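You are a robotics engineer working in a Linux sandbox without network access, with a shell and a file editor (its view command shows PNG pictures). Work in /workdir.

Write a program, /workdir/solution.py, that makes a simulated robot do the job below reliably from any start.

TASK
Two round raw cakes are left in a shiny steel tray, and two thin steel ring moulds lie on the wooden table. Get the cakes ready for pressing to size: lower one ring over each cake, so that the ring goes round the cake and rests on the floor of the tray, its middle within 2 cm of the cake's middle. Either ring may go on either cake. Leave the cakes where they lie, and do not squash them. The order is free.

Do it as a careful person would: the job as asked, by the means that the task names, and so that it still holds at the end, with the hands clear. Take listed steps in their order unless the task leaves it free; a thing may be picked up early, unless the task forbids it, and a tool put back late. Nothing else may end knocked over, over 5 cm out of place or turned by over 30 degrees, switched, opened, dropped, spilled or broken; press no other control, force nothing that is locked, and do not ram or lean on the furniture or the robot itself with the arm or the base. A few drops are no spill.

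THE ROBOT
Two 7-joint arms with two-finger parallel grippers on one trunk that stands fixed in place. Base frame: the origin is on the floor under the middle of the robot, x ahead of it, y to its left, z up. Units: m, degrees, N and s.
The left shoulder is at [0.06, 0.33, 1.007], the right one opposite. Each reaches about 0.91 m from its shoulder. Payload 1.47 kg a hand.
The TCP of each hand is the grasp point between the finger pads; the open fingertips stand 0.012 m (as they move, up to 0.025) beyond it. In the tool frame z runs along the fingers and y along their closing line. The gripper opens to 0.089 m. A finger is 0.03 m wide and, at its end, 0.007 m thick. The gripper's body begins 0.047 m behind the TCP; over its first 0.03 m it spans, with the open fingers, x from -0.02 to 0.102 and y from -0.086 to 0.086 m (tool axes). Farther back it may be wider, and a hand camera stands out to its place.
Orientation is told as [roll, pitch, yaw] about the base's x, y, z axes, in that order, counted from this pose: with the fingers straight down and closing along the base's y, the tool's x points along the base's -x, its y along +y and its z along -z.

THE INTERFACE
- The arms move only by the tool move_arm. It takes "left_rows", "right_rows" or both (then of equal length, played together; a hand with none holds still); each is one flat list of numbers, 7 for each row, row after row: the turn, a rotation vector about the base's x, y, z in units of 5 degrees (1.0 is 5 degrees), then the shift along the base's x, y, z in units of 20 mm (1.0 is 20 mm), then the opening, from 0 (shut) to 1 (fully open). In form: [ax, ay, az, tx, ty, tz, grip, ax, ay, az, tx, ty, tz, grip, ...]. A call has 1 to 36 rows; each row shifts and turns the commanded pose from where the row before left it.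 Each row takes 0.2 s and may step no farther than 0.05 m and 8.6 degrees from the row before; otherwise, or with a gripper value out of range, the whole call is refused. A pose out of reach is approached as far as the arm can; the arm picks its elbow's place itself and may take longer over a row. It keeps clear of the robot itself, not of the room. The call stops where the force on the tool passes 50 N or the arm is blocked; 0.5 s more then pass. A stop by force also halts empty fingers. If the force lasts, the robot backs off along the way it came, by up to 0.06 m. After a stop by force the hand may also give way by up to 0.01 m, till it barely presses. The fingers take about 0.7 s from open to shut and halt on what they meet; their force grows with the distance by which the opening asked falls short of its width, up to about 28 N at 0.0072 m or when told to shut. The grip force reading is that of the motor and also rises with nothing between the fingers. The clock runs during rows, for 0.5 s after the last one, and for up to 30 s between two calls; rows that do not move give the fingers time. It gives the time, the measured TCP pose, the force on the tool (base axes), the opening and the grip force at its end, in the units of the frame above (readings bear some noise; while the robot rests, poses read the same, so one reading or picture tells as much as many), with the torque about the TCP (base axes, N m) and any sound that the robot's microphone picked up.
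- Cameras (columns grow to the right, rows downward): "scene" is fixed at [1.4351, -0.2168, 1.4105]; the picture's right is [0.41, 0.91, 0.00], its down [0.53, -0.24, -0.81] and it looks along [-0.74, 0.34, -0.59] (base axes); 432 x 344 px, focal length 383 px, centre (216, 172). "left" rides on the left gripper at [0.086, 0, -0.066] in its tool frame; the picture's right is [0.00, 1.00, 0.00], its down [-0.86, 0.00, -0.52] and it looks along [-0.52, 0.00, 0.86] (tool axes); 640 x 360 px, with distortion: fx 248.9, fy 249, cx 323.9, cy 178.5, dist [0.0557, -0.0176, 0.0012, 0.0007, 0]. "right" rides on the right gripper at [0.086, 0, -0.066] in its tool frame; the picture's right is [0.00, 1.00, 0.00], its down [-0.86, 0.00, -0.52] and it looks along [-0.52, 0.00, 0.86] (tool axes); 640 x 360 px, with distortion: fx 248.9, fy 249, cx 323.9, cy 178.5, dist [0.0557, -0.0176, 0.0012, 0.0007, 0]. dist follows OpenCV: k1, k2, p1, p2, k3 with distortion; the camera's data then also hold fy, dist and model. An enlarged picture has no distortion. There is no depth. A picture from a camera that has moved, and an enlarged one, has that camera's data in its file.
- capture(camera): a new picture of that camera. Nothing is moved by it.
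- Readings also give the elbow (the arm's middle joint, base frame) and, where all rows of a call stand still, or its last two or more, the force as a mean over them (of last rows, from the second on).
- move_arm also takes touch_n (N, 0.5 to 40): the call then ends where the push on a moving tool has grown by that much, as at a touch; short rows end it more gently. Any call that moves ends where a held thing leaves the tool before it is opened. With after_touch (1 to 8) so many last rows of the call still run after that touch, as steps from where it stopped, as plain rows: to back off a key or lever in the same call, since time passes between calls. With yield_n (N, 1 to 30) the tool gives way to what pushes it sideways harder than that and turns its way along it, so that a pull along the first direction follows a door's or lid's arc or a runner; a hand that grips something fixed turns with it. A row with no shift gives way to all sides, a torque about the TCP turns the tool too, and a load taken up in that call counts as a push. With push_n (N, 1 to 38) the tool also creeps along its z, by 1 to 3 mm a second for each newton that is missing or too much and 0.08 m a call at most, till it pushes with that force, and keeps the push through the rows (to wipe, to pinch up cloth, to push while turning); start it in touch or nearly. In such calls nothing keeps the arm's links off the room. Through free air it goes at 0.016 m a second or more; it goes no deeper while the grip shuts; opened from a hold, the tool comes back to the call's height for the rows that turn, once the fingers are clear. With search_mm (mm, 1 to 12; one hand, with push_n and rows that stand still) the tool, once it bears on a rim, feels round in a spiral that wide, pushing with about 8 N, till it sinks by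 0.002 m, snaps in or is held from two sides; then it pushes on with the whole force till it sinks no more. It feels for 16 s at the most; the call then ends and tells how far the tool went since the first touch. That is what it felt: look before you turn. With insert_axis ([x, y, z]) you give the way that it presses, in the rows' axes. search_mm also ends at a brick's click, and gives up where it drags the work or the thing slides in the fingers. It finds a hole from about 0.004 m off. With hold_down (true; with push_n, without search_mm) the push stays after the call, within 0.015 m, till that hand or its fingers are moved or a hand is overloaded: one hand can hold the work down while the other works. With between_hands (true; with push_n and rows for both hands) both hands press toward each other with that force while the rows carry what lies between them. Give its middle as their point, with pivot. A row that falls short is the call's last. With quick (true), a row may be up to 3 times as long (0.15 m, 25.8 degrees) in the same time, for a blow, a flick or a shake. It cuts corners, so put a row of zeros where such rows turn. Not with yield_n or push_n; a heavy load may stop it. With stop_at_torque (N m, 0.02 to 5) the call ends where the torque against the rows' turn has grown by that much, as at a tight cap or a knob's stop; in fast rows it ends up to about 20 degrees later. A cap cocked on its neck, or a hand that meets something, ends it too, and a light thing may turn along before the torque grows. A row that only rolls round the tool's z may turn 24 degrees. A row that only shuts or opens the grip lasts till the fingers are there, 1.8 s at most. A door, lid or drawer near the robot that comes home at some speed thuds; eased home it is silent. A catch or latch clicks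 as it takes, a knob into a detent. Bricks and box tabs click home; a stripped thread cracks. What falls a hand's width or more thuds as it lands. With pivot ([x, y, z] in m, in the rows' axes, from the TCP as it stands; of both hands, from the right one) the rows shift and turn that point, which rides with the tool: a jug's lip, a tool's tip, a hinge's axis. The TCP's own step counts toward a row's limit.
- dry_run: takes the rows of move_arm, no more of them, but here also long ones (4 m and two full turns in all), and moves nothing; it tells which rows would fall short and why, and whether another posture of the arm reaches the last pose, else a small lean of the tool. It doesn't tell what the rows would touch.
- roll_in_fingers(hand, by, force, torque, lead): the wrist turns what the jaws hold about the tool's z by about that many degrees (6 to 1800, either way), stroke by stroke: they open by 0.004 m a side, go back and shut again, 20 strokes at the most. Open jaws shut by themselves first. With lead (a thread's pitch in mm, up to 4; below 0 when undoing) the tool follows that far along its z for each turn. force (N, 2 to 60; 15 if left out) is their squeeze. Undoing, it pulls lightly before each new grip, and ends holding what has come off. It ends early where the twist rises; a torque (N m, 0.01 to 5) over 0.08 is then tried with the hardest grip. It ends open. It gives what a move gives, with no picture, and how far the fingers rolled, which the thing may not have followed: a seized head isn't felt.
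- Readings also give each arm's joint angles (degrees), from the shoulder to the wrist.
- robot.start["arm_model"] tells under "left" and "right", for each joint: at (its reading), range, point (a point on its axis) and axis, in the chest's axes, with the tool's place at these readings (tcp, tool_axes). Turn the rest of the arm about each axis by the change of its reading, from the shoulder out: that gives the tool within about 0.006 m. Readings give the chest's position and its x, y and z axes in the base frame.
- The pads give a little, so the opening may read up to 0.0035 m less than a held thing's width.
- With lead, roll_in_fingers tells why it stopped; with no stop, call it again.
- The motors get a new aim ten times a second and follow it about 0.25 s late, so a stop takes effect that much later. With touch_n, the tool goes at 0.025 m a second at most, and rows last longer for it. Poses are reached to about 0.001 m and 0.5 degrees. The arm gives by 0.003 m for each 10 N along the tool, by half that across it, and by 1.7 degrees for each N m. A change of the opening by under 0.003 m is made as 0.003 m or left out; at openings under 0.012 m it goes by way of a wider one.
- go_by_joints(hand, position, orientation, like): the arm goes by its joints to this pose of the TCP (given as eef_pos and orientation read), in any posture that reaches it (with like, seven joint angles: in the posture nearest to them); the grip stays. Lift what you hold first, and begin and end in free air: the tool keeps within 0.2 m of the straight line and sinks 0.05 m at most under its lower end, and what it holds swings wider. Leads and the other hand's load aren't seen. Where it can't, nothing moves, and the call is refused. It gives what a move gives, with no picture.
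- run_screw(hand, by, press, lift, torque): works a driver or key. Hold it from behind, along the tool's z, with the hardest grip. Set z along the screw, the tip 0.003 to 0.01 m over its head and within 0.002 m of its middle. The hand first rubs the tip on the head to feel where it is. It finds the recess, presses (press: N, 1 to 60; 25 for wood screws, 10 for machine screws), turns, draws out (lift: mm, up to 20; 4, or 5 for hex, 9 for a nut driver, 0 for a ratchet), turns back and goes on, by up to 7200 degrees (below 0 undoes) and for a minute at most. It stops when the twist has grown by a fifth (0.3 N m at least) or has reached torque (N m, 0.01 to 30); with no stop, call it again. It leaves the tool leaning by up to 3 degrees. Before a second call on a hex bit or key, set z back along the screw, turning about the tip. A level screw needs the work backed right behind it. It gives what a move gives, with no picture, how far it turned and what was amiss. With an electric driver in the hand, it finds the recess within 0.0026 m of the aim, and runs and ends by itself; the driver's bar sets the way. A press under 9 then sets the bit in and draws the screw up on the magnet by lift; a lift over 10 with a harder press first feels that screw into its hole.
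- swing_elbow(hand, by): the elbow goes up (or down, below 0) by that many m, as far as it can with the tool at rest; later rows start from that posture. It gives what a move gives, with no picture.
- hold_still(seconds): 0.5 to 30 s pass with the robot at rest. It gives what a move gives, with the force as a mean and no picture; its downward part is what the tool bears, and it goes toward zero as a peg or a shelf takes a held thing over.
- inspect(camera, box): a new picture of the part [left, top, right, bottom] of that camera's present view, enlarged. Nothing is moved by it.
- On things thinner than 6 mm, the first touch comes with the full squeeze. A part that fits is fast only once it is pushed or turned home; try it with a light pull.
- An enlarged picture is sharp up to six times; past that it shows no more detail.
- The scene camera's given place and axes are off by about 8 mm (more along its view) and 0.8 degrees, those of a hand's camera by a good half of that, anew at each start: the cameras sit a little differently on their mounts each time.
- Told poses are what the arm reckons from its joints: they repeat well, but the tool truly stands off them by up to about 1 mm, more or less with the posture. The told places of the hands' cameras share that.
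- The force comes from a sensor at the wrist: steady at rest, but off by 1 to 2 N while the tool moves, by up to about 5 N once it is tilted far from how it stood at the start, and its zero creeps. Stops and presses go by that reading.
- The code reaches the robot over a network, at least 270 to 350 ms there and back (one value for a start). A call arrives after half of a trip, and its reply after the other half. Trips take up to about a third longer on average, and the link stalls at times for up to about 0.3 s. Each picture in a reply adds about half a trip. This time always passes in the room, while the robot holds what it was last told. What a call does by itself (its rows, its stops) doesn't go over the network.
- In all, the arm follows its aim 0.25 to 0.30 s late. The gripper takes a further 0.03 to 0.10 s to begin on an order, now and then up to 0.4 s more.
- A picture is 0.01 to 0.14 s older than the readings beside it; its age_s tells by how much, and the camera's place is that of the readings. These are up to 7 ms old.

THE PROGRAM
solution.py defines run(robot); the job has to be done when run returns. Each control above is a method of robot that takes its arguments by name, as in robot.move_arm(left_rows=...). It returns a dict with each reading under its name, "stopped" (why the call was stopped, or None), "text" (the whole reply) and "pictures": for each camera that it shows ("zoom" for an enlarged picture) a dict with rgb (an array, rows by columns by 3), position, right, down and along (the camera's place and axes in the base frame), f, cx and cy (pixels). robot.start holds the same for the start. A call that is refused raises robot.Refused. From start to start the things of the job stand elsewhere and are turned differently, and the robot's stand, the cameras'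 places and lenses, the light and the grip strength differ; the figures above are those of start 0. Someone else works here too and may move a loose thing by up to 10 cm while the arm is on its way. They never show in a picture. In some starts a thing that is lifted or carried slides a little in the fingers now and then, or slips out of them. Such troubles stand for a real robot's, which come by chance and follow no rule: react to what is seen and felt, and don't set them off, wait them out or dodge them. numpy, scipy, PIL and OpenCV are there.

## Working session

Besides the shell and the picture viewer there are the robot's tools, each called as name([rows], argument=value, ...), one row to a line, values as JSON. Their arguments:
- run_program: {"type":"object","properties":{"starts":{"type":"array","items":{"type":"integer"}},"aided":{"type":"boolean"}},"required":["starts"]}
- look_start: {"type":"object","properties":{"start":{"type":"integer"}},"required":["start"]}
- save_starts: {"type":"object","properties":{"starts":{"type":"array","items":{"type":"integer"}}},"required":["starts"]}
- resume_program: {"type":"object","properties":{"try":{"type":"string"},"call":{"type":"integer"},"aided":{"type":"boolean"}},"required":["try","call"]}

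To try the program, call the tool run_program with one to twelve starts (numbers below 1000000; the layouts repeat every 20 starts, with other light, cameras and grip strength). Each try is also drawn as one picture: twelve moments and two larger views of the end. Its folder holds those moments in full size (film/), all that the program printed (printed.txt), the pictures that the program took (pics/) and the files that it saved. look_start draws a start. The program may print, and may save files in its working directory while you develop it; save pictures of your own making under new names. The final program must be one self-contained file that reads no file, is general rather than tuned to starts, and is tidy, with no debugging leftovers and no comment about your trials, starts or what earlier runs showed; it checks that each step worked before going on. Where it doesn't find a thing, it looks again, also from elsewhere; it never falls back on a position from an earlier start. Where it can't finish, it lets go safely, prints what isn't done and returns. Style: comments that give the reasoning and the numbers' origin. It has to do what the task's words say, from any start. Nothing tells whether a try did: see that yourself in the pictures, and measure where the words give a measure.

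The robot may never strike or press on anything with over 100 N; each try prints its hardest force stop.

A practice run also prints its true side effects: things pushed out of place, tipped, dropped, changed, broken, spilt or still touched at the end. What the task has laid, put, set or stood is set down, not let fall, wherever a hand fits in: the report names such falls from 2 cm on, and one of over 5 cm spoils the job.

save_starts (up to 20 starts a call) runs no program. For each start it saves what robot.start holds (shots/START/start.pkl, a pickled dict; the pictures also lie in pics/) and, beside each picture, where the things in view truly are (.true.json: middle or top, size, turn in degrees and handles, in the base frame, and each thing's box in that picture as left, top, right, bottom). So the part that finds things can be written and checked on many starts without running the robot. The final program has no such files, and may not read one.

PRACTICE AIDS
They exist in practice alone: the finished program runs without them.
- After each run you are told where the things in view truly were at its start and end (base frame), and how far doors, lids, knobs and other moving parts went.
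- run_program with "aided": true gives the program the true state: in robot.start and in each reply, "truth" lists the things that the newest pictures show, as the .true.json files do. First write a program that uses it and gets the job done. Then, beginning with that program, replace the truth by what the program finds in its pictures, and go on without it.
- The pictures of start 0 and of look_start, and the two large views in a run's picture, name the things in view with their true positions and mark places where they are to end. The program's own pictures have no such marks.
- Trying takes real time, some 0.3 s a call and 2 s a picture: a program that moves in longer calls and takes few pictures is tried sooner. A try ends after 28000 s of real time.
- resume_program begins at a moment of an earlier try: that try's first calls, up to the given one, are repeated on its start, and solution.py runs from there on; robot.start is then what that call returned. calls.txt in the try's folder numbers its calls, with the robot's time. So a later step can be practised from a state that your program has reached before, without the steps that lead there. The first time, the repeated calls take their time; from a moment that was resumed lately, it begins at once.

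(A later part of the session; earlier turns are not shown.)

```bash
cd /workdir && sed -n 1,330p dev/src.py
```

```text
"""Lower a steel ring mould over each of two raw cakes that lie in a tray.

The cakes lie beyond the reach of a hand that points straight down, so the hand
works leaning outward, with its camera on the upper side.  That camera then
looks straight down and sees the held ring and the cake under it in one
picture.  A ring is taken by its outside, as there is no room for a finger
between ring and cake.

Every step is checked by sight, touch or the fingers' width.  One that fails
raises a Setback: the hand lays down what it holds, the job is planned afresh,
and a ring that has slipped out is looked for and taken up again.

Lengths are in m, angles in degrees, forces in N.
"""
import itertools

import cv2
import numpy as np
from scipy.ndimage import maximum_filter
from scipy.spatial import ConvexHull
from scipy.spatial.transform import Rotation

# Sizes of the things, as measured on them.  Their places are never assumed.
RING_R, RING_WALL, RING_H = 0.0335, 0.0015, 0.014
CAKE_R, CAKE_H = 0.0265, 0.028
CAKE_WAIST = 0.013                  # height of a cake's widest section, which makes its outline
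TRAY_RIM, TRAY_FLOOR = 0.046, 0.003  # heights over the table
TABLE_HEIGHTS = np.arange(0.70, 0.83, 0.015)  # a step changes a ring's apparent size by under its wall

UP = np.array([0.0, 0.0, 1.0])


def direction(heading):
    """Level unit vector(s) for heading(s) counted from the base's x."""
    a = np.radians(heading)
    return np.stack([np.cos(a), np.sin(a), np.zeros_like(a)], axis=-1)


def heading_of(vector):
    return float(np.degrees(np.arctan2(vector[1], vector[0])))


def at_height(point, z):
    return np.array([point[0], point[1], z])


def apart(a, b):
    """Level distance between two points."""
    return float(np.hypot(a[0] - b[0], a[1] - b[1]))


def away_from(others, point, distance=RING_R):
    return all(apart(point, other) > distance for other in others)


# ---------------------------------------------------------------- seeing

class View:
    """A picture with its camera.  Colours are kept as logarithms, so that their
    differences are ratios, which shadow, exposure and colour cast hardly change."""

    def __init__(self, picture, shift):
        self.eye = np.array(picture["position"]) + shift
        self.axes = np.array([picture[k] for k in ("right", "down", "along")])
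        self.focal = picture["f"], picture.get("fy", picture["f"])
        self.centre = picture["cx"], picture["cy"]
        self.dist = picture.get("dist", np.zeros(5))
        # A slight blur and an offset of 12 grey levels keep the grain of dark parts down.
        self.log = np.log(cv2.GaussianBlur(picture["rgb"].astype(np.float32), (0, 0), 0.7) + 12)

    def sample(self, points):
        """Log colours at an (n, m, 3) array of base-frame points; 0 outside the picture."""
        local = ((points - self.eye) @ self.axes.T).astype(np.float32)
        depth = np.maximum(local[..., 2], 1e-3)
        x, y = local[..., 0] / depth, local[..., 1] / depth
        k1, k2, p1, p2, k3 = (float(k) for k in self.dist)
        r2 = np.minimum(x * x + y * y, 3.0)  # the polynomial folds back beyond the corners
        radial = 1 + r2 * (k1 + r2 * (k2 + r2 * k3))
        u = self.focal[0] * (x * radial + 2 * p1 * x * y + p2 * (r2 + 2 * x * x)) + self.centre[0]
        v = self.focal[1] * (y * radial + 2 * p2 * x * y + p1 * (r2 + 2 * y * y)) + self.centre[1]
        return cv2.remap(self.log, u.astype(np.float32), v.astype(np.float32), cv2.INTER_LINEAR,
                         borderMode=cv2.BORDER_CONSTANT)

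    def pixel_size(self, point):
        return float((point - self.eye) @ self.axes[2]) / self.focal[0]

    def plan(self, z):
        """The picture redrawn on the level plane at z, where round things have
        their true size: the grid's points, their log colours and the cell size."""
        height = self.eye[2] - z
        middle = self.eye + self.axes[2] * height / -self.axes[2, 2]
        cell = float(np.clip(height / self.focal[0], 0.0007, 0.0015))
        steps = np.arange(-1.1 * height, 1.1 * height, cell)  # 48 degrees to each side
        x, y = np.meshgrid(middle[0] + steps, middle[1] + steps)
        points = np.dstack([x, y, np.full_like(x, z)])
        return points, self.sample(points), cell


def is_wood(log):
    """Wood has about 1.5 times as much red as green, and green as blue; steel, floor and dough
    have under 1.2 times as much red."""
    return (log[..., 0] - log[..., 1] > 0.22) & (log[..., 1] - log[..., 2] > 0.18)


def yellowness(log):
    """About 0.3 on dough, 0.05 on steel and under 0.1 on wood."""
    return log[..., 1] - log[..., 2] - np.abs(log[..., 0] - log[..., 1])


def arc_means(image, cell, circles):
    """For every grid point, weighted sums of the image's means along twelve arcs of the
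    circles round it; circles holds (radius, weight) pairs."""
    half = int(max(r for r, _ in circles) / cell) + 2
    dy, dx = np.mgrid[-half:half + 1, -half:half + 1]
    sector = (np.arctan2(dy, dx) / (2 * np.pi) * 12 % 12).astype(int)
    means = []
    for k in range(12):
        kernel = np.zeros(dx.shape, np.float32)
        for radius, weight in circles:
            arc = np.maximum(1 - np.abs(np.hypot(dx, dy) - radius / cell), 0) * (sector == k)
            kernel += weight * arc / arc.sum()
        means.append(cv2.filter2D(image, -1, kernel))
    return np.array(means)


def peaks(score, points, cell, least):
    """Local maxima of at least that score, as (score, point), the best first."""
    top = (score >= least) & (score == maximum_filter(score, int(0.04 / cell)))
    return sorted(zip(score[top], points[top]), key=lambda found: -found[0])


def spot_rings(view, support, on_wood=False):
    """Rings that lie at that height, as (score, middle of the top rim).  The rim is a thin line
    that stands out most in blue.  Dividing by the local contrast keeps seeds and crumbs from
    passing for it, and only the weaker two thirds of the arcs count, so that it must go all round."""
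    points, log, cell = view.plan(support + RING_H)
    blue = log[..., 2] - cv2.GaussianBlur(log[..., 2], (0, 0), 0.004 / cell)
    blue /= np.sqrt(cv2.GaussianBlur(blue * blue, (0, 0), 0.008 / cell)) + 0.03
    mid, side = RING_R - RING_WALL / 2, max(2.5 * cell, 0.002)
    ridge = arc_means(blue, cell, [(mid, 1.0), (mid - side, -0.5), (mid + side, -0.5)])
    score = np.sort(ridge, axis=0)[1:9].mean(axis=0)
    if on_wood:
        width = int(RING_R / cell)
        score *= cv2.blur(is_wood(log).astype(np.float32), (width, width)) > 0.5
    return peaks(score, points, cell, 0.8)  # a ring scores about 2, clutter up to 0.6


def spot_cakes(view, floor):
    """Cakes as (score, middle): smooth discs that are yellower than what lies all round them,
    or brighter where the picture is too bright for colour.  Dough that lies on wood is no cake."""
    points, log, cell = view.plan(floor + CAKE_WAIST)
    circles = [(0.6 * CAKE_R, 0.5), (0.85 * CAKE_R, 0.5), (1.2 * CAKE_R, -0.5), (1.4 * CAKE_R, -0.5)]
    green = log[..., 1]
    brighter = 0.2 * np.tanh(2 * arc_means(green, cell, circles)) * (green > np.log(230))
    step = np.maximum(arc_means(yellowness(log), cell, circles), brighter)
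    score = np.sort(step, axis=0)[1:7].mean(axis=0)
    disc, around = (int(CAKE_R / cell),) * 2, (int(2.6 * CAKE_R / cell),) * 2
    score *= cv2.blur(np.abs(green - cv2.medianBlur(green, 5)), disc) < 0.025
    score *= cv2.blur((is_wood(log) | (green == 0)).astype(np.float32), around) < 0.15
    return peaks(score, points, cell, 0.04)


def climb(score, spans, steps, tracks=6):
    """The offsets within the spans that score best, and that score.  The best few
    points of a coarse grid are each followed uphill in ever finer steps."""
    steps = np.array(steps, float)
    grid = np.array(list(itertools.product(*(np.arange(-s, s + d / 2, d) for s, d in zip(spans, steps)))))
    coarse = np.concatenate([score(part) for part in np.array_split(grid, len(grid) // 1000 + 1)])
    best = grid[np.argsort(coarse)[-tracks:]]
    around = np.array(list(itertools.product((-1, 0, 1), repeat=len(steps)))) * steps
    for scale in (0.5, 0.5, 0.5, 0.25, 0.25, 0.25, 0.12, 0.12):
        tries = best[:, None] + around * scale
        scores = score(tries.reshape(-1, len(steps))).reshape(len(best), -1)
        best = tries[np.arange(len(best)), scores.argmax(axis=1)]
    return best[scores.max(axis=1).argmax()], float(scores.max())


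SPOKES = direction(np.arange(72) * 5.0)


def along_arcs(values):
    """Means over 24 short arcs of values that were taken along the spokes."""
    return values.reshape(len(values), 24, 3, *values.shape[2:]).mean(axis=2)


def edge_strength(one_side, other_side):
    """Size of a colour step on each arc, in plain grey levels, since logarithms would draw a
    blurred edge to its dark side.  The root lets many faint arcs outweigh a few strong ones."""
    step = along_arcs(np.exp(one_side) - np.exp(other_side)) / 100
    return np.sqrt(np.linalg.norm(step, axis=-1) + 0.02)


def fit_ring(view, guess, slack, hinge=None):
    """Fit a ring near a guess of its top rim's middle; its known size gives its distance.
    slack says how far off the guess may be: to the picture's right, down it and along the sight.
    A held ring may also have tipped about the hinge, the fingers' closing line, by a fourth slack.
    Returns that middle and the tip in degrees, or None if no ring is there."""
    sight = (guess - view.eye) / np.linalg.norm(guess - view.eye)
    across = np.cross(sight, view.axes[0])
    frame = np.array([view.axes[0], across / np.linalg.norm(across), sight])
    pixel = view.pixel_size(guess)

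    def score(offsets):
        middle = (guess + offsets[:, :3] @ frame)[:, None]
        spokes, axis, doubt = SPOKES[None], UP, 0
        if hinge is not None:
            tip = Rotation.from_rotvec(offsets[:, 3:] * hinge, degrees=True).as_matrix()
            spokes, axis = SPOKES @ tip.transpose(0, 2, 1), tip[:, None, :, 2]
            doubt = 0.001 * np.minimum(np.abs(offsets[:, 3]), 15)  # where the edges are faint, level is likeliest

        def circle(centre, radius):
            return view.sample(centre + radius * spokes)

        def edge(centre, radius):
            return edge_strength(circle(centre, radius + 0.7 * pixel), circle(centre, radius - 0.7 * pixel))

        rim = edge(middle, RING_R).mean(axis=1) + edge(middle, RING_R - RING_WALL).mean(axis=1)
        # The rim is mostly brighter than both its sides, which tells its two edges apart.
        mid, side = RING_R - RING_WALL / 2, RING_WALL / 2 + 1.5 * pixel
        on, inside, outside = (along_arcs(circle(middle, mid + d)[..., 2]) for d in (0, -side, side))
        line = np.sqrt(np.maximum(on - np.maximum(inside, outside), 0) + 0.02).mean(axis=1)
        # The lower edge shows only where the camera looks at the wall's inside.
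        foot = middle - RING_H * axis
        shown = along_arcs(((foot + RING_R * spokes - view.eye) * spokes).sum(axis=-1)) > 0.015
        lower = (edge(foot, RING_R - RING_WALL) * shown).sum(axis=1) / np.maximum(shown.sum(axis=1), 1)
        return (rim + line + 0.5 * lower) / 3.5 - doubt

    # The steps are about a pixel wide, or move the rim by that much.
    best, clear = climb(score, slack, (0.0007, 0.0007, 0.003) if hinge is None else (0.0007, 0.0007, 0.002, 3))
    # A ring's edges score 0.4 to 0.9; wood grain, shadows and seeds 0.2 to 0.3.
    return (guess + best[:3] @ frame, float(best[3:].sum())) if clear > 0.35 else None


def fit_leaning_ring(views, near, support, flat_rings):
    """Search within 8 cm of a point for a ring that leans on something.  Its wall shows as a band
    of one even colour with an edge to each side, and its rim as a light line; two views tell
    which way it leans.  Returns its middle and its axis, or None."""
    # Brightness and two hues; the hues count more, as they differ less.
    channels = np.array([[0.33, 0.33, 0.33], [1.4, -1.4, 0], [-0.7, -0.7, 1.4]], np.float32).T
    gap = 0.0015  # about two pixels: how far to each side of an edge its colours are taken

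    def contrast(difference):
        size = np.linalg.norm(difference @ channels, axis=-1)
        return size / (size + 0.15)  # levels off, so that no few strong edges decide

    def pose(guesses):
        """A guess is a shift in x and y and a level rotation vector; the ring's low edge is on the support."""
        turn = Rotation.from_rotvec(guesses[:, 2:] @ np.eye(2, 3), degrees=True).as_matrix()
        tilt = np.radians(np.hypot(guesses[:, 2], guesses[:, 3]))
        z = support + RING_R * np.sin(tilt) + RING_H / 2 * np.cos(tilt)
        return np.column_stack([near[:2] + guesses[:, :2], z]), turn, np.degrees(tilt)

    def score(guesses):
        middle, turn, tilt = pose(guesses)
        # On a cake a ring leans by about 22 degrees, on the tray's wall by 40 to 60; it may also stand upright.
        likely = (tilt > 12) & (tilt < 66) | (np.abs(tilt - 88) < 5)
        for ring in flat_rings:
            likely &= np.hypot(*(middle - ring)[:, :2].T) > RING_R
        spokes, axis, arcs = SPOKES[::2] @ turn.transpose(0, 2, 1), turn[:, None, :, 2], []
        wall = middle[:, None] + (RING_R - RING_WALL / 2) * spokes
        for view in views:
            across = np.cross(wall - view.eye, np.cross(axis, spokes))
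            across /= np.linalg.norm(across, axis=-1, keepdims=True)
            half = sum(size / 2 * np.abs((across * way).sum(axis=-1, keepdims=True))
                       for size, way in ((RING_H, axis), (RING_WALL, spokes)))
            on, off = (np.array([view.sample(wall + d * across), view.sample(wall - d * across)])
                       for d in (np.maximum(half - gap, 0), half + gap))
            colour = on.mean(axis=(0, 2))
            likely &= (off[..., 0] > 0).all(axis=(0, 2)) & ~is_wood(colour)
            band = contrast(on - off).min(axis=0) - contrast(on - colour[:, None]).mean(axis=0)
            # Steel with wood to both sides is the surest sign, and all that tells an upright ring from a tray's rim.
            on_wood = is_wood(off).all(axis=0) & ~is_wood(on).any(axis=0) & (yellowness(colour) < 0.2)[:, None]
            band = np.maximum(np.where(tilt[:, None] < 66, band, -0.3), np.where(on_wood, 0.6, -1))
            rim, *sides = (view.sample(wall + RING_H / 2 * axis + d * across)[..., 2] for d in (0, -0.0025, 0.0025))
            line = np.maximum(rim - np.maximum(*sides), 0)
            arcs.append((band + 0.3 * line / (line + 0.05)).reshape(len(wall), 12, -1).mean(axis=2))
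        # Each arc counts by its better view, since glare or a finger may hide it in the other.
        return np.where(likely, np.max(arcs, axis=0).mean(axis=1), -1)

    best, clear = climb(score, (0.08, 0.08, 90, 90), (0.004, 0.004, 10, 10), tracks=60)
    middle, turn, _ = pose(best[None])
    return (middle[0], turn[0, :, 2]) if clear > 0.22 else None  # a ring scores 0.23 to 0.6, a tray's wall 0.15


def fit_cake(view, guess):
    """Fit a circle to a cake's outline near the guess.  Returns its middle, or None if the outline is not
    a cake's: a mirror image in the tray's wall is 4 mm or more smaller, a glint is not yellow all round."""
    def sides(offsets, gap):
        middle, radius = (guess + offsets * [1, 1, 0])[:, None], CAKE_R + offsets[:, 2, None, None]
        inside, outside = (view.sample(middle + (radius + d) * SPOKES) for d in (-gap, gap))
        # Colour bleeds into the dark gap between cake and ring; 50 more grey levels mute it there.
        inner, outer = (yellowness(np.log(np.exp(side) + 50)) for side in (inside, outside))
        return inside, outside, along_arcs(inner - outer)

    def score(offsets):
        # A hand-made cake is out of round by about 1 mm, so the step is taken across that much.
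        inside, outside, yellower = sides(offsets, 0.001)
        return (np.sqrt(np.maximum(yellower, 0) + 0.008) + 0.26 * edge_strength(inside, outside)).mean(axis=1)

    best, _ = climb(score, (0.006, 0.006, 0.003), (0.001, 0.001, 0.001))
    yellow_share = (sides(best[None], 0.002)[2] > 0.045).mean()
    return guess + best * [1, 1, 0] if yellow_share > 0.72 and best[2] > -0.0035 else None


def largest_patch(mask):
    count, labels, stats, _ = cv2.connectedComponentsWithStats(mask.astype(np.uint8))
    return labels == 1 + stats[1:, cv2.CC_STAT_AREA].argmax() if count > 1 else mask


def inside_by(outline, points):
    """How far points lie inside a convex outline."""
    return -(points[..., :2] @ outline.equations[:, :2].T + outline.equations[:, 2]).max(axis=-1)


def obstacles(view, table, outline):
    """Points on the edges of whatever stands on the table, seen as breaks in the wood."""
    points, log, cell = view.plan(table)
    # Deep shadow has no colour and a glint on the wood is pale: both count as bare table.
    bare = (log[..., 0] - log[..., 1] > 0.17) | (log.max(axis=2) < np.log(60))
    gap = np.ones((int(0.008 / cell),) * 2, np.uint8)  # closes the rings, which are dealt with apart
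    bare = largest_patch(cv2.morphologyEx(bare.astype(np.uint8), cv2.MORPH_CLOSE, gap)).astype(np.uint8)
    edge = points[cv2.dilate(bare, np.ones((3, 3), np.uint8)) > bare]
    right, down, along = ((edge - view.eye) @ view.axes.T).T
    behind_fingers = (down > 0.1 * along) & (np.abs(right) > 0.3 * along)
    edge = edge[(inside_by(outline, edge) > 0.02) & ~behind_fingers]
    # An edge as high as the tray's rim truly lies nearer to the camera than it seems.
    return np.vstack([edge, edge + (view.eye - edge) * TRAY_RIM / (view.eye[2] - table)])


# ---------------------------------------------------------------- moving
```

```bash
cd /workdir && sed -n 330,660p dev/src.py
```

```text
# ---------------------------------------------------------------- moving

FULL_OPENING = 0.089
# 8 mm short of the ring gives the full squeeze, yet fingers that lose it halt clear of a cake.
RING_OPENING = 2 * RING_R - 0.008
LEAN = 31.0                  # the hand camera's own slant: at this lean it looks straight down
LEANS = (LEAN, 36.0, 41.0)   # each step adds 15 mm of reach; past these the hand's back nears the tray's rim
TRAVEL = 0.10                # the TCP's height over the table that clears the tray by 3 cm
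FINGERS_DOWN = np.diag([-1.0, 1.0, -1.0])      # the tool's axes at orientation [0, 0, 0]
CAMERA_IN_TOOL = np.array([0.086, 0.0, -0.066])
# From the arm's model: with the elbow 40 degrees out, neither shoulder nor wrist ever
# comes straight, where joints would spin off to their limits.  It suits either arm.
ELBOW_OUT = [-70, 42, 110, 130, -60, 50, 40]


class Setback(Exception):
    """A step did not work; the message says how."""


def leaning(heading, lean):
    """Tool axes with the fingers leaning toward the heading and the camera on the upper side."""
    ahead, a = direction(heading), np.radians(lean)
    x, z = np.cos(a) * ahead + np.sin(a) * UP, np.sin(a) * ahead - np.cos(a) * UP
    return np.column_stack([x, np.cross(z, x), z])


def turned(axes, about, degrees):
    return Rotation.from_rotvec(about * degrees, degrees=True).as_matrix() @ axes


def turn_between(start, end):
    return Rotation.from_matrix(end @ start.T).as_rotvec(degrees=True)


def fingertip_drop(opening, axes):
    """How far the lowest corner of a 30 mm wide fingertip lies under the TCP.  The fingers swing
    on 55 mm links, which carries the tips from 12 mm beyond the TCP (open) to 25 mm (shut)."""
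    aside = 0.0355 - (FULL_OPENING - opening) / 2
    beyond = np.sqrt(0.055 ** 2 - aside ** 2) - 0.030
    return beyond * abs(axes[2, 2]) + 0.015 * abs(axes[2, 0])


class Hand:
    """One arm with its gripper and camera."""

    def __init__(self, robot, side):
        self.robot, self.side = robot, side
        self.shoulder = np.add(robot.start["chest position"], robot.start["arm_model"][side]["point"][0])
        self.outward = 1 if side == "left" else -1
        self.mount = np.zeros(3)  # what the camera's told place is off by, in tool axes
        self.calibrated = False
        self.opening = FULL_OPENING
        self.read(robot.start)
        self.aim = self.pos, self.axes

    def read(self, reply):
        self.pos = np.array(reply[self.side + "_eef_pos"])
        angles = reply[self.side + "_orientation"]
        self.axes = Rotation.from_euler("xyz", angles, degrees=True).as_matrix() @ FINGERS_DOWN
        self.width = reply[self.side + "_width"]

    def look(self):
        return View(self.robot.capture(camera=self.side)["pictures"][self.side], self.axes @ self.mount)

    def holds_ring(self):
        return self.opening < FULL_OPENING and abs(self.width - 2 * RING_R) < 0.004

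    def heading_to(self, point):
        return heading_of(point - self.shoulder)

    def reaches(self, pos, axes):
        """From the arm's model: the wrist lies 0.247 behind the TCP and 0.076 off
        the tool's axis, and the stretched arm spans 0.649, of which 9 mm are spared."""
        gap = self.shoulder - (pos - 0.247 * axes[:, 2])
        along = gap @ axes[:, 2]
        return np.hypot(along, np.sqrt(gap @ gap - along ** 2) - 0.076) < 0.640

    def send(self, pos, axes, step, touch=None):
        """One straight move in rows of that length; returns why it stopped, or None.  Rows count
        from the last aim, so that is tracked; the measured pose strays from it by 1 mm."""
        had_ring = self.holds_ring()
        shift, turn = pos - self.aim[0], turn_between(self.aim[1], axes)
        count = int(max(1, np.ceil(np.linalg.norm(shift) / step), np.ceil(np.linalg.norm(turn) / 8)))
        row = [float(v) for v in (*turn / count / 5, *shift / count / 0.02, self.opening / FULL_OPENING)]
        stopped = None
        while count and not stopped:
            rows = min(count, 36)
            count -= rows
            reply = self.robot.move_arm(**{self.side + "_rows": row * rows}, **({"touch_n": touch} if touch else {}))
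            self.read(reply)
            stopped = reply["stopped"]
        miss, twist = self.pos - pos, turn_between(axes, self.axes)
        trust = 1.0 if stopped or np.linalg.norm(miss) > 0.003 or np.linalg.norm(twist) > 1.5 else 0.25
        self.aim = pos + trust * miss, turned(axes, twist, trust)
        if had_ring and self.opening < FULL_OPENING and not self.holds_ring():
            raise Setback("the ring slipped out of the fingers")
        return stopped

    def go(self, pos, axes=None, step=0.04):
        """Move through free air, and make sure of having arrived."""
        axes = self.aim[1] if axes is None else axes
        for _ in range(3):
            stopped = self.send(pos, axes, step)
            if stopped:
                raise Setback(f"the {self.side} arm {stopped}")
            if np.linalg.norm(self.pos - pos) < 0.003 and np.linalg.norm(turn_between(axes, self.axes)) < 1.5:
                return
        raise Setback(f"the {self.side} arm falls short of {np.round(pos, 3)}")

    def feel_toward(self, pos, step):
        """Move until something is touched; tells whether it was.  3 N is just over the sensor's error."""
        return self.send(pos, self.aim[1], step, touch=3.0) is not None

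    def set_opening(self, opening):
        self.opening = opening
        self.send(*self.aim, step=1.0)

    def shut_on_ring(self):
        self.set_opening(RING_OPENING)
        if not self.holds_ring():
            raise Setback("the fingers did not shut on the ring")

    def rise_to(self, z, slack=0.005):
        if self.pos[2] < z - 0.005:
            self.send(at_height(self.aim[0], z), self.aim[1], 0.02)
        if self.pos[2] < z - slack:
            raise Setback(f"the {self.side} arm cannot rise")

    def pose_over(self, point, z):
        """The pose that puts the camera at height z over a point, or as near to that as is in reach."""
        heading = self.heading_to(point)
        axes = leaning(heading, LEAN)
        pos = at_height(point, z) - axes @ CAMERA_IN_TOOL
        while not self.reaches(pos, axes) and apart(pos, self.shoulder) > 0.3:
            pos = pos - 0.01 * direction(heading)
        return pos, axes

    def look_from_over(self, point, z):
        self.go(*self.pose_over(point, z))
        return self.look()

    def unfold(self, point, z):
        """Take up the working posture, so that the arm's present one has no say in what follows."""
        pos, axes = self.pose_over(point, z)
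        self.rise_to(pos[2], slack=0.15)  # still high enough for the 5 cm that a move by joints may sink
        angles = Rotation.from_matrix(axes @ FINGERS_DOWN).as_euler("xyz", degrees=True)
        try:
            self.read(self.robot.go_by_joints(hand=self.side, position=pos.tolist(),
                                              orientation=angles.tolist(), like=ELBOW_OUT))
            self.aim = self.pos, self.axes
        except self.robot.Refused:
            self.go(pos, axes)

    def park(self):
        """Wait above shoulder height on the hand's own side, out of the other arm's way and sight."""
        self.rise_to(self.shoulder[2] - 0.05)
        self.go(self.shoulder + [0.33, 0.09 * self.outward, 0.11])


# ---------------------------------------------------------------- the job

# Camera places that cover what the arms can reach, the middle first.  From 1.2 m a
# picture spans about 1.1 by 0.6 m of a table, and a ring is still 38 pixels wide.
SURVEY = np.array([(0.50, -0.08, 1.20), (0.68, 0.02, 1.20), (0.72, -0.12, 1.08), (0.62, 0.12, 1.08),
                   (0.40, 0.04, 1.10), (0.55, -0.30, 1.15)])
MOVED_AT_MOST = 0.12  # another person may move a thing by 0.10


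class Job:
    def __init__(self, robot):
        self.hands = [Hand(robot, "right"), Hand(robot, "left")]
        self.hand = self.hands[0]
        self.table = None       # height of the table's top
        self.outline = None     # its convex outline
        self.walls = None       # edges of what stands on it
        self.cakes = []
        self.loose = []         # rings that lie flat and are still to be placed, by their top rims' middles
        self.placed = []        # rings that have been set down round a cake
        self.put_back = None    # place and tool axes for laying the held ring down again
        self.free_spot = None   # where a ring was last lifted off the table, and the hand's heading there
        self.lost_at = None     # where the fingers last parted from a ring that was not in its place
        self.searches = 0       # how often it has been looked for there
        self.regrips = 0
        self.vain_surveys = 0

    @property
    def floor(self):
        return self.table + TRAY_FLOOR

    def ring_missing(self):
        return len(self.loose) + len(self.placed) < 2

    def take_over(self, hand):
        """Let that hand work, with the other one out of the way."""
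        next(other for other in self.hands if other is not hand).park()
        self.hand = hand
        hand.unfold(SURVEY[0], SURVEY[0][2])

    # ---- finding things

    def look_closely_at(self, point):
        self.hand.rise_to(self.table + TRAVEL)
        return self.hand.look_from_over(point, self.table + 0.22)

    def loose_rings(self, view):
        """Rings that lie flat on the table or on the tray's floor, other than those placed.  Until the
        camera is calibrated the table's height is only good to 2 cm, so more heights are tried."""
        offsets = (0.0, TRAY_FLOOR) if self.hand.calibrated else np.arange(-0.02, 0.021, 0.005)
        spots = [spot for offset in offsets for spot in spot_rings(view, self.table + offset)]
        rings = []
        for _, point in sorted(spots, key=lambda spot: -spot[0]):
            # A ring that overlaps a cake cannot lie flat, though from some sides it looks so.
            askew = any(0.008 < apart(cake, point) < RING_R + CAKE_R - 0.004 for cake in self.cakes)
            if away_from(rings + self.placed, point) and inside_by(self.outline, point) > -0.01 and not askew:
                rings.append(point)
        return rings

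    def note_rings(self, view, sure_within=0.0):
        """Add the loose rings that a view shows, and forget those that it would have had to show."""
        seen = self.loose_rings(view)
        self.loose = seen + [r for r in self.loose if away_from(seen, r) and apart(r, view.eye) > sure_within]

    def survey(self):
        """Look over the table from one place after another, until both cakes and both rings are found."""
        self.loose, views, wood, refuted = [], [], [], []
        for count, place in enumerate(SURVEY, 1):
            views.append(self.hand.look_from_over(place, place[2]))
            if self.table is None:
                # The height at which a ring on wood has its true size is the table's.
                spots = [(score, z) for z in TABLE_HEIGHTS for score, _ in spot_rings(views[-1], z, on_wood=True)]
                self.table = max(spots)[1] if spots else None
            if self.table is None or count < 2:  # one view may be spoilt by glare or the fingers
                continue
            fresh = views[len(wood):]
            for view in fresh:
                points, log, _ = view.plan(self.table)
                wood.append(points[largest_patch(is_wood(log))][:, :2])
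            self.outline = ConvexHull(np.vstack(wood))
            self.walls = np.vstack([obstacles(view, self.table, self.outline) for view in views])
            for view in fresh:
                self.note_rings(view)
            spots = [spot for view in fresh for spot in spot_cakes(view, self.floor)]
            for _, point in sorted(spots, key=lambda spot: -spot[0])[:6]:
                if (len(self.cakes) < 2 and inside_by(self.outline, point) > CAKE_R
                        and away_from(self.cakes + refuted, point, 1.5 * CAKE_R)):
                    cake = self.cake_in(self.look_closely_at(point), point, 0.03, self.cakes)
                    (refuted if cake is None else self.cakes).append(point if cake is None else cake)
            if len(self.cakes) == 2 and not self.ring_missing():
                return
        self.vain_surveys += 1

    def find_lost_ring(self):
        """A ring that has slipped out mostly lies flat, but it may lean on the tray's wall or on a cake,
        or be balanced on the tray's rim.  The arm runs on for some 5 cm after a slip, so the search
        begins behind the hand; each further search crosses that place in another direction."""
        ahead = direction(self.hand.heading_to(self.lost_at) + 120 * self.searches)
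        self.searches += 1
        for along in (-0.03, -0.13, 0.07):
            near, views = self.lost_at + along * ahead, []
            for shift in (0.02, -0.04):
                views.append(self.look_closely_at(near + shift * ahead))
                self.note_rings(views[-1])
                if not self.ring_missing():
                    return
            on_rim = [spot for view in views for spot in spot_rings(view, self.table + TRAY_RIM)]
            if on_rim:
                fit = max(on_rim, key=lambda spot: spot[0])[1] - RING_H / 2 * UP, UP
            else:
                fit = fit_leaning_ring(views, near, self.table + TRAY_FLOOR / 2, self.loose + self.placed)
            if fit is not None and self.lay_flat(*fit):
                self.note_rings(self.look_closely_at(self.free_spot[0]))
                if self.ring_missing():
                    raise Setback("the fallen ring does not lie flat yet")
                return

    def cake_in(self, view, near, within, others):
        """The cake in a close view that lies nearest to where it is expected, or None."""
        spots = [point for _, point in spot_cakes(view, self.floor)] + [at_height(near, self.floor + CAKE_WAIST)]
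        for point in sorted(spots, key=lambda spot: apart(spot, near)):
            if apart(point, near) < within and away_from(others, point, 1.5 * CAKE_R):
                cake = fit_cake(view, point)
                if cake is not None:
                    return cake
        return None

    def track_cake(self, view, near):
        """Measure anew the cake that lay nearest to a point."""
        self.cakes.sort(key=lambda cake: apart(cake, near))
        cake = self.cake_in(view, self.cakes.pop(0), MOVED_AT_MOST, self.cakes)
        if cake is None:
            raise Setback("a cake is not to be seen where it lay")
        self.cakes.append(cake)
        return cake

    def check_placed(self, ring):
        """Make sure that a placed ring lies round its cake and flat on the tray's
        floor; returns how far their middles are apart."""
        view = self.look_closely_at(ring)
        cake = self.track_cake(view, ring)
        seat = at_height(cake, self.floor + RING_H)
        fit = fit_ring(view, seat, (0.009, 0.009, 0.012))
        # A ring that is caught on the cake's shoulder has its middle 7 mm or more too high.
        if fit is None or abs(fit[0][2] - seat[2]) > 0.005:
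            self.placed = [other for other in self.placed if other is not ring]
            self.lost_at = ring
            raise Setback("a ring is not seen lying round its cake")
        return apart(fit[0], cake)

    def measure_ring(self, near, within):
        """Take a picture and fit the loose ring that lies within that distance of a point."""
        view = self.hand.look()
        spots = [ring for ring in self.loose_rings(view) if apart(ring, near) < within]
        fit = fit_ring(view, min(spots, key=lambda ring: apart(ring, near)) if spots else near, (0.002, 0.002, 0.009))
        if fit is None:
            raise Setback("the ring is no longer where it lay")
        return fit[0]

    def measure_held(self, view, in_tool, most_tip=15):
        """The held ring's place and tip, given its last place in tool axes; it may have slid down."""
        hand = self.hand
        guess = hand.pos + hand.axes @ in_tool - 0.003 * UP
        fit = fit_ring(view, guess, (0.0021, 0.007, 0.010, most_tip), hand.axes[:, 1])
        if fit is None:
            raise Setback("the ring is not to be seen in the fingers")
        return fit

    def calibrate(self, ring, axes):
        """The camera sits up to 1 cm off its told place.  Swing the hand about the ring: that
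        error swings with it while the ring stays put, which tells the two apart."""
        hand = self.hand
        offset = axes.T @ (UP * (TRAVEL - RING_H))
```

```bash
cd /workdir && sed -n 660,1000p dev/src.py; cat dev/exp4.py; cat dev/dbg.py
```

```text
        offset = axes.T @ (UP * (TRAVEL - RING_H))
        ahead = np.cross(UP, axes[:, 1])
        seen, poses = [], []
        for about, degrees in ((UP, 30), (ahead, 20), (UP, -30), (ahead, -20), (UP, 0)):
            swung = turned(axes, about, degrees)
            if hand.reaches(ring + swung @ offset, swung):
                hand.go(ring + swung @ offset, swung)
                seen.append(self.measure_ring(ring, 0.025))
                poses.append(hand.axes)
        # ring = seen + pose @ error, for each pose; a weak pull toward no error keeps it well posed.
        matrix = np.vstack([np.hstack([np.eye(3), -pose]) for pose in poses] + [0.1 * np.eye(6)[3:]])
        target = np.concatenate(seen + [np.zeros(3)])
        solution = np.linalg.lstsq(matrix, target, rcond=None)[0]
        if np.abs(matrix @ solution - target).max() > 0.003:  # thrice the arm's own error
            raise Setback("the ring moved while the camera was being calibrated")
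        hand.mount += solution[3:]
        hand.calibrated = True
        if self.free_spot is None:  # no touch has measured the table yet
            self.table = solution[2] - RING_H
        return solution[:3]

    # ---- planning

    def clear_axes(self, hand, target, lean, walls):
        """The tool axes, in reach at a ring or cake, that leave the open fingers most room.
        None if there are none, or if a finger would come down on another ring or a cake."""
        others = [p for p in self.loose + self.cakes if apart(p, target) > CAKE_R]
        natural, best = hand.heading_to(target), (-np.inf, None)
        for swing in range(-60, 61, 4):
            axes, ahead = leaning(natural + swing, lean), direction(natural + swing)

            def room(points, back, wide):
                """Distance to the ground under the fingers, negative within it."""
                offset = np.reshape(points, (-1, 3)) - target
                along, aside = offset @ ahead, np.abs(offset @ axes[:, 1])
                out = np.array([np.maximum(-back - along, along - 0.022), np.maximum(RING_R - aside, aside - wide)])
                distance = np.where((out < 0).all(axis=0), out.max(axis=0), np.hypot(*np.maximum(out, 0)))
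                return distance.min(initial=1.0)

            # The leaning fingers spread back and outward with height: first their
            # extent at a ring's height, then at the tray rim's.
            to_things, to_walls = room(others, 0.016, 0.054) - RING_R, room(walls, 0.04, 0.075)
            tips = target + np.outer((-0.048, 0.048), axes[:, 1])
            if (to_things > 0 and inside_by(self.outline, tips).max() > 0.012  # one tip must find the table
                    and all(hand.reaches(at_height(target + 0.012 * ahead, self.table + z), axes)
                            for z in (0.02, TRAVEL))):
                # More than 3 cm of room gains nothing, and a swing of 10 degrees has to win 1 mm.
                merit = min(2 * to_things, to_walls, 0.03) - 0.0001 * abs(swing)
                best = max(best, (merit, axes), key=lambda choice: choice[0])
        return best[1]

    def plan_transfer(self):
        """Hand, lean, ring and cake: the working hand, the least lean and the shortest way that will do."""
        bare = [cake for cake in self.cakes if away_from(self.placed, cake)]
        if not bare or not self.loose:
            raise Setback("no loose ring is found" if bare else "no bare cake is found")
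        pairs = sorted(itertools.product(self.loose, bare), key=lambda pair: apart(*pair))
        hands = sorted(self.hands, key=lambda hand: hand is not self.hand)
        for hand, pair, lean in itertools.product(hands, pairs, LEANS):
            if all(self.clear_axes(hand, target, lean, self.walls) is not None for target in pair):
                return hand, lean, *pair
        self.loose = []
        self.vain_surveys += 1
        raise Setback("no hand can take a ring to a cake")

    # ---- doing

    def grip_ring(self, ring, lean):
        """Take the ring that lies at or near that place; returns its place in tool axes."""
        hand = self.hand
        # From a little behind the ring, the fingers hide none of its surroundings.
        view = hand.look_from_over(ring - 0.04 * direction(hand.heading_to(ring)), self.table + 0.30)
        self.note_rings(view, sure_within=0.12)
        if away_from(self.loose, ring, 0.02):
            raise Setback("the ring has been moved")
        ring = min(self.loose, key=lambda other: apart(other, ring))
        walls = obstacles(view, self.table, self.outline)
        axes = self.clear_axes(hand, ring, lean, walls)
        if axes is None:
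            raise Setback("the fingers have no room at the ring")
        # The tray's rim overhangs its foot by 3 cm, so a ring may lie partly under it.  The hand
        # then comes and goes on a slant, from as far back as gives the ring 1 cm of room.
        ways_back = np.outer(np.arange(0, 0.041, 0.005), np.cross(axes[:, 1], UP))
        gaps = np.linalg.norm((ring + ways_back[:, None] - walls)[..., :2], axis=2)
        back = ways_back[gaps.min(axis=1, initial=RING_R + 0.01).argmax()]
        hand.go(at_height(ring + back, self.table + TRAVEL), axes)
        ring = self.measure_ring(ring, 0.02)
        if not hand.calibrated:
            ring = self.calibrate(ring, axes)

        # The ring may be moved at any time: look again just above it, and once more around it.
        open_drop = fingertip_drop(FULL_OPENING, axes)
        if hand.feel_toward(ring + back + (open_drop + 0.015) * UP, 0.005):
            raise Setback("something is in the fingers' way")
        ring = self.measure_ring(ring, 0.008)
        touched = hand.feel_toward(ring + (open_drop - RING_H - 0.008) * UP, 0.002)
        ring = self.measure_ring(ring, 0.008)
        support = hand.pos[2] - open_drop
        error = support + RING_H - ring[2]
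        if not touched or abs(error) > 0.007:  # half a ring's height
            raise Setback("the fingertips did not come down beside the ring")
        # The touch is a better measure of height than the camera, so it corrects that.
        hand.mount += hand.axes.T @ (error * UP)
        ring = ring + error * UP
        if self.free_spot is None or support < self.table + TRAY_FLOOR / 2:
            self.table, self.free_spot = support, (ring + back, heading_of(axes[:, 2]))

        # The tips end 1 mm over the table, for the deepest hold on the low wall.
        hand.go(at_height(ring, support + fingertip_drop(2 * RING_R, axes) + 0.001), axes)
        self.loose = [other for other in self.loose if apart(other, ring) > RING_R]
        self.put_back = ring + back, axes
        hand.shut_on_ring()
        return hand.axes.T @ (ring - hand.pos) * [1, 0, 1]  # shutting centres it between the fingers

    def lift_ring(self, in_tool):
        """Lift the ring over the height of the tray's rim, with 12 mm to spare for a slide.  A ring
        that has slid hangs by its last few mm, so it is better taken afresh, up to three times."""
        hand = self.hand
        clear = self.table + TRAY_RIM + 0.012 + RING_H
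        hand.go(at_height(self.put_back[0], hand.aim[0][2] + 0.02), step=0.01)  # out from under any overhang
        hand.rise_to(clear - (hand.axes @ in_tool)[2])
        # Tipped by 45 degrees a ring has the outline of a level one, so the fit has to try that too.
        may_regrip = self.regrips < 3
        ring, tip = self.measure_held(hand.look(), in_tool, most_tip=54 if may_regrip else 15)
        slid = np.linalg.norm(ring - hand.pos - hand.axes @ in_tool)
        if may_regrip and (slid > 0.0035 or abs(tip) > 8):
            self.regrips += 1
            raise Setback("the ring has shifted in the fingers")
        return hand.axes.T @ (ring - hand.pos), clear

    def set_ring(self, cake, in_tool, height, lean):
        """Carry the ring to a cake, with its top at that height, and lower it round the cake."""
        hand = self.hand
        for _ in range(3):  # follows a cake that has been moved
            expected = cake
            axes = self.clear_axes(hand, expected, lean, self.walls)
            if axes is None:
                raise Setback("the cake lies out of the hand's reach")
            # From 7 cm short of the cake the camera sees all of it past the ring, and the
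            # ring comes over it low, so that it could not fall on it from a height.
            short = at_height(expected, height) - 0.07 * np.cross(UP, axes[:, 1])
            hand.go(short - axes @ in_tool, axes, step=0.03)
            view = hand.look()
            cake = self.track_cake(view, expected)
            if apart(cake, expected) < 0.012:
                break
        ring, tip = self.measure_held(view, in_tool)

        # Ring and cake are measured in one picture, so the camera's errors cancel.  The ring has
        # 5 mm of play to each side; it goes down only once it is within 2 mm of the middle.
        above = self.floor + CAKE_H + 0.006 + RING_H
        for _ in range(6):
            in_tool = hand.axes.T @ (ring - hand.pos)
            if abs(tip) > 5:
                axes = turned(axes, axes[:, 1], -tip)
            hand.rise_to(above - (axes @ in_tool)[2])
            hand.go(at_height(cake, above) - axes @ in_tool, axes, step=0.02)
            view = hand.look()
            cake = self.track_cake(view, cake)
            ring, tip = self.measure_held(view, in_tool)
            if apart(ring, cake) > 0.002 or abs(tip) > 8:
                continue
            # At 6 mm a second, the arm's lag adds too little to the touch to dent a cake.
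            in_tool = hand.axes.T @ (ring - hand.pos)
            hand.feel_toward(at_height(cake, self.floor + RING_H - 0.005) - hand.axes @ in_tool, 0.0012)
            ring, tip = self.measure_held(hand.look(), in_tool + hand.axes.T @ (0.003 * UP))
            if ring[2] - RING_H < self.floor + 0.004:
                hand.set_opening(FULL_OPENING)
                self.placed.append(ring)
                return
        raise Setback("the ring would not go down round the cake")

    def lay_flat(self, middle, axis):
        """Take a leaning ring by the ends of its level diameter, and lay it on the table.
        Returns whether it was in reach."""
        hand = self.hand
        tilt = np.arccos(axis[2])
        downhill = direction(heading_of(axis) if tilt > 0 else hand.heading_to(middle))
        support = max(self.floor, middle[2] - RING_R * np.sin(tilt) - RING_H / 2 * np.cos(tilt))
        outward = np.sign(downhill @ (middle - hand.shoulder))  # 1 if the far side is the low one
        # A steep hand passes the tray's rim best; leaning or swinging it is for reach.
        for swing, lean in itertools.product((0, -20, 20), (15.0, *LEANS)):
            axes = leaning(heading_of(outward * downhill) + swing, lean)
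            # The pads reach 7 mm past the ring's middle and keep 6 mm off what it leans on.
            pos = middle + 0.006 * downhill - 0.012 * axes[:, 2]
            pos[2] = max(pos[2], support + fingertip_drop(2 * RING_R, axes) + 0.001)
            over = at_height(pos, self.table + TRAVEL)
            if hand.reaches(pos, axes) and hand.reaches(over, axes):
                break
        else:
            return False
        hand.go(over, axes)
        if hand.feel_toward(pos, 0.002):
            raise Setback("something is in the fingers' way")
        # A change of lean levels the ring as far as the hand stays clear of the table.
        level = np.clip(lean + outward * np.degrees(tilt), 0, LEANS[-1])
        place, heading = self.free_spot
        self.put_back = place, leaning(heading, level)
        hand.shut_on_ring()
        self.let_go()
        return True

    def let_go(self):
        """Lay a ring that is still held down again, open the fingers and rise clear."""
        hand = self.hand
        if hand.holds_ring():
            place, axes = self.put_back
            try:
                if apart(hand.pos, place) > 0.01:
                    hand.rise_to(self.table + TRAVEL)
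                    hand.go(at_height(place, self.table + TRAVEL), axes, step=0.03)
                hand.feel_toward(at_height(place, self.table + fingertip_drop(2 * RING_R, axes) - 0.004), 0.003)
            except Setback as setback:
                print(f"Setback: {setback}.")
        if hand.opening < FULL_OPENING:
            self.lost_at, self.searches = hand.pos, 0
            hand.set_opening(FULL_OPENING)
        if self.table is not None:
            hand.rise_to(self.table + TRAVEL)

    def advance(self):
        """Bring one more ring to its cake; returns whether the job is then done."""
        if self.ring_missing() and self.lost_at is not None:
            self.find_lost_ring()
        if self.ring_missing() or len(self.cakes) < 2:
            self.survey()
        if len(self.placed) < 2:
            hand, lean, ring, cake = self.plan_transfer()
            if hand is not self.hand:
                self.take_over(hand)
            self.set_ring(cake, *self.lift_ring(self.grip_ring(ring, lean)), lean)
        if len(self.cakes) < len(self.placed):
            raise Setback("a cake is not found")
        gaps = [1000 * self.check_placed(ring) for ring in self.placed[::-1]]
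        if len(gaps) == 2:
            print(f"Both rings lie round their cakes, {gaps[0]:.0f} and {gaps[1]:.0f} mm off the middle.")
        return len(gaps) == 2


def run(robot):
    job = Job(robot)
    done, afresh = False, True
    for _ in range(24):  # two rounds do the job; the rest are for setbacks
        try:
            if afresh:
                job.let_go()
                job.take_over(job.hand)
            done, afresh = job.advance(), False
        except (Setback, robot.Refused) as setback:
            print(f"Setback: {setback}.")
            afresh = True
        if done or job.vain_surveys >= 3:
            break
    try:
        job.let_go()
        job.hand.rise_to(job.hand.shoulder[2], slack=0.1)
    except (Setback, robot.Refused) as setback:
        print(f"Not done: the hand is not raised clear, as {setback}.")
    if len(job.placed) < 2:
        print(f"Not done: {2 - len(job.placed)} of the 2 cakes are still without a ring.")
    elif not done:
        print("Not done: both rings are set down, but the last look did not confirm that they lie right.")

# ---- EXPERIMENT: first push a ring under the tray's rim, then run the program proper
_X={'n':0}
_set_ring=Job.set_ring
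def _tucking(job,cake,in_tool,height,lean):
    _X['n']+=1
    if _X['n']>1: return _set_ring(job,cake,in_tool,height,lean)
    hand=job.hand; rng=np.random.default_rng(int(hand.robot.start['pictures']['scene']['rgb'].astype(int).sum()))
    n=direction(46.0); t=direction(-44.0); c=min(job.cakes,key=lambda c:c[0])
    dist=rng.choice([0.014,0.018,0.024]); side=rng.uniform(-0.04,0.2)
    goal=c-n*(0.3-0.1597+dist)+t*side
    axes=leaning(46.0,31.0); z=job.table+fingertip_drop(2*RING_R,axes)+0.002
    hand.go(at_height(goal-0.035*n,job.table+TRAVEL),axes); hand.go(at_height(goal-0.035*n,z),axes,step=0.01)
    hand.feel_toward(at_height(goal,z),0.003); hand.set_opening(FULL_OPENING)
    hand.go(at_height(goal-0.035*n,z+0.02),axes,step=0.01)
    fresh=rng.random()<0.5
    if fresh: hand.calibrated=False; hand.mount=np.zeros(3)
    raise Setback('TEST TUCK %.3f %.3f %s'%(dist,side,fresh))
Job.set_ring=_tucking


# ---- DEV WRAPPER
import pickle, sys as _sys
_LOG=[]; _TXT=[]; _T={'truth':[]}
def _say(*a): _TXT.append(' '.join(str(x) for x in a))
def _tn(name,p):
    c=[t for t in _T['truth'] if t['name']==name]
    if not c or p is None: return None
    t=min(c,key=lambda t:np.linalg.norm(np.array(t['centre'])-p))
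    T=np.array(t['centre'])+(0.007*UP if name=='ring mould' else 0)
    return np.round((p-T)*1000,1), t.get('tilt')
class _Proxy:
    def __init__(s,r): s._r=r; s.start=r.start; s.Refused=r.Refused
    def __getattr__(s,k):
        f=getattr(s._r,k)
        def g(**kw):
            who='<'.join(_sys._getframe(i).f_code.co_name for i in (2,3))
            try: l=f(**kw)
            except s._r.Refused as e: _say('REFUSED',k,e); raise
            h=kw.get('hand') or kw.get('camera') or ('left' if 'left_rows' in kw else 'right')
            if k=='capture':
                _T['truth']=l.get('truth',[])
                m=_T.get('last',s.start)
                _LOG.append(dict(tag=who,t=m['t'],pic=dict(l['pictures'][h]),truth=_T['truth'],pos=np.array(m[h+'_eef_pos']),ori=m[h+'_orientation'],w=m[h+'_width']))
                _say('  pic',len(_LOG)-1,who)
            else:
                _T['last']=l
                _say('t',l['t'],who,l[h+'_eef_pos'],l[h+'_orientation'],'F',l[h+'_wrist_force'],'w',l[h+'_width'],'q',np.round(l[h+'_joint angles']).astype(int),(l['stopped'] or '')[:75])
            return l
        return g
def _wrap(cls,name,post):
    f=getattr(cls,name)
    def g(self,*a,**k):
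        r=f(self,*a,**k); _say('   ',name,post(self,r,a)); return r
    setattr(cls,name,g)
_wrap(Job,'measure_ring',lambda s,r,a:(np.round(r,4),_tn('ring mould',r)))
_wrap(Job,'measure_held',lambda s,r,a:(np.round((r[0]-s.hand.pos)*1000,1),round(r[1],1),_tn('ring mould',r[0])))
_wrap(Job,'track_cake',lambda s,r,a:(np.round(r,4),_tn('raw cake',r)))
_wrap(Job,'calibrate',lambda s,r,a:(np.round(s.hand.mount*1000,1),round(s.table,4),_tn('ring mould',r)))
_wrap(Job,'grip_ring',lambda s,r,a:(np.round(s.hand.mount*1000,1),round(s.table,4)))
_wrap(Job,'survey',lambda s,r,a:(s.table,np.round(s.loose,3).tolist(),np.round(s.cakes,3).tolist()))
_flr=fit_leaning_ring
def fit_leaning_ring(*a):
    r=_flr(*a); c=[t for t in _T['truth'] if t['name']=='ring mould']
    _say('    leaning',None if r is None else (np.round(r[0],4),round(np.degrees(np.arccos(r[1][2]))),round(heading_of(r[1]))),[(t['centre'],t['tilt']) for t in c]); return r
_run=run; _print=print
def print(*a): _say('PRINT',*a); _print(*a)
def run(robot):
    try: _run(_Proxy(robot))
    finally:
        open('log.txt','w').write('\n'.join(_TXT)+'\n')
        pickle.dump(_LOG,open('log.pkl','wb'))
```

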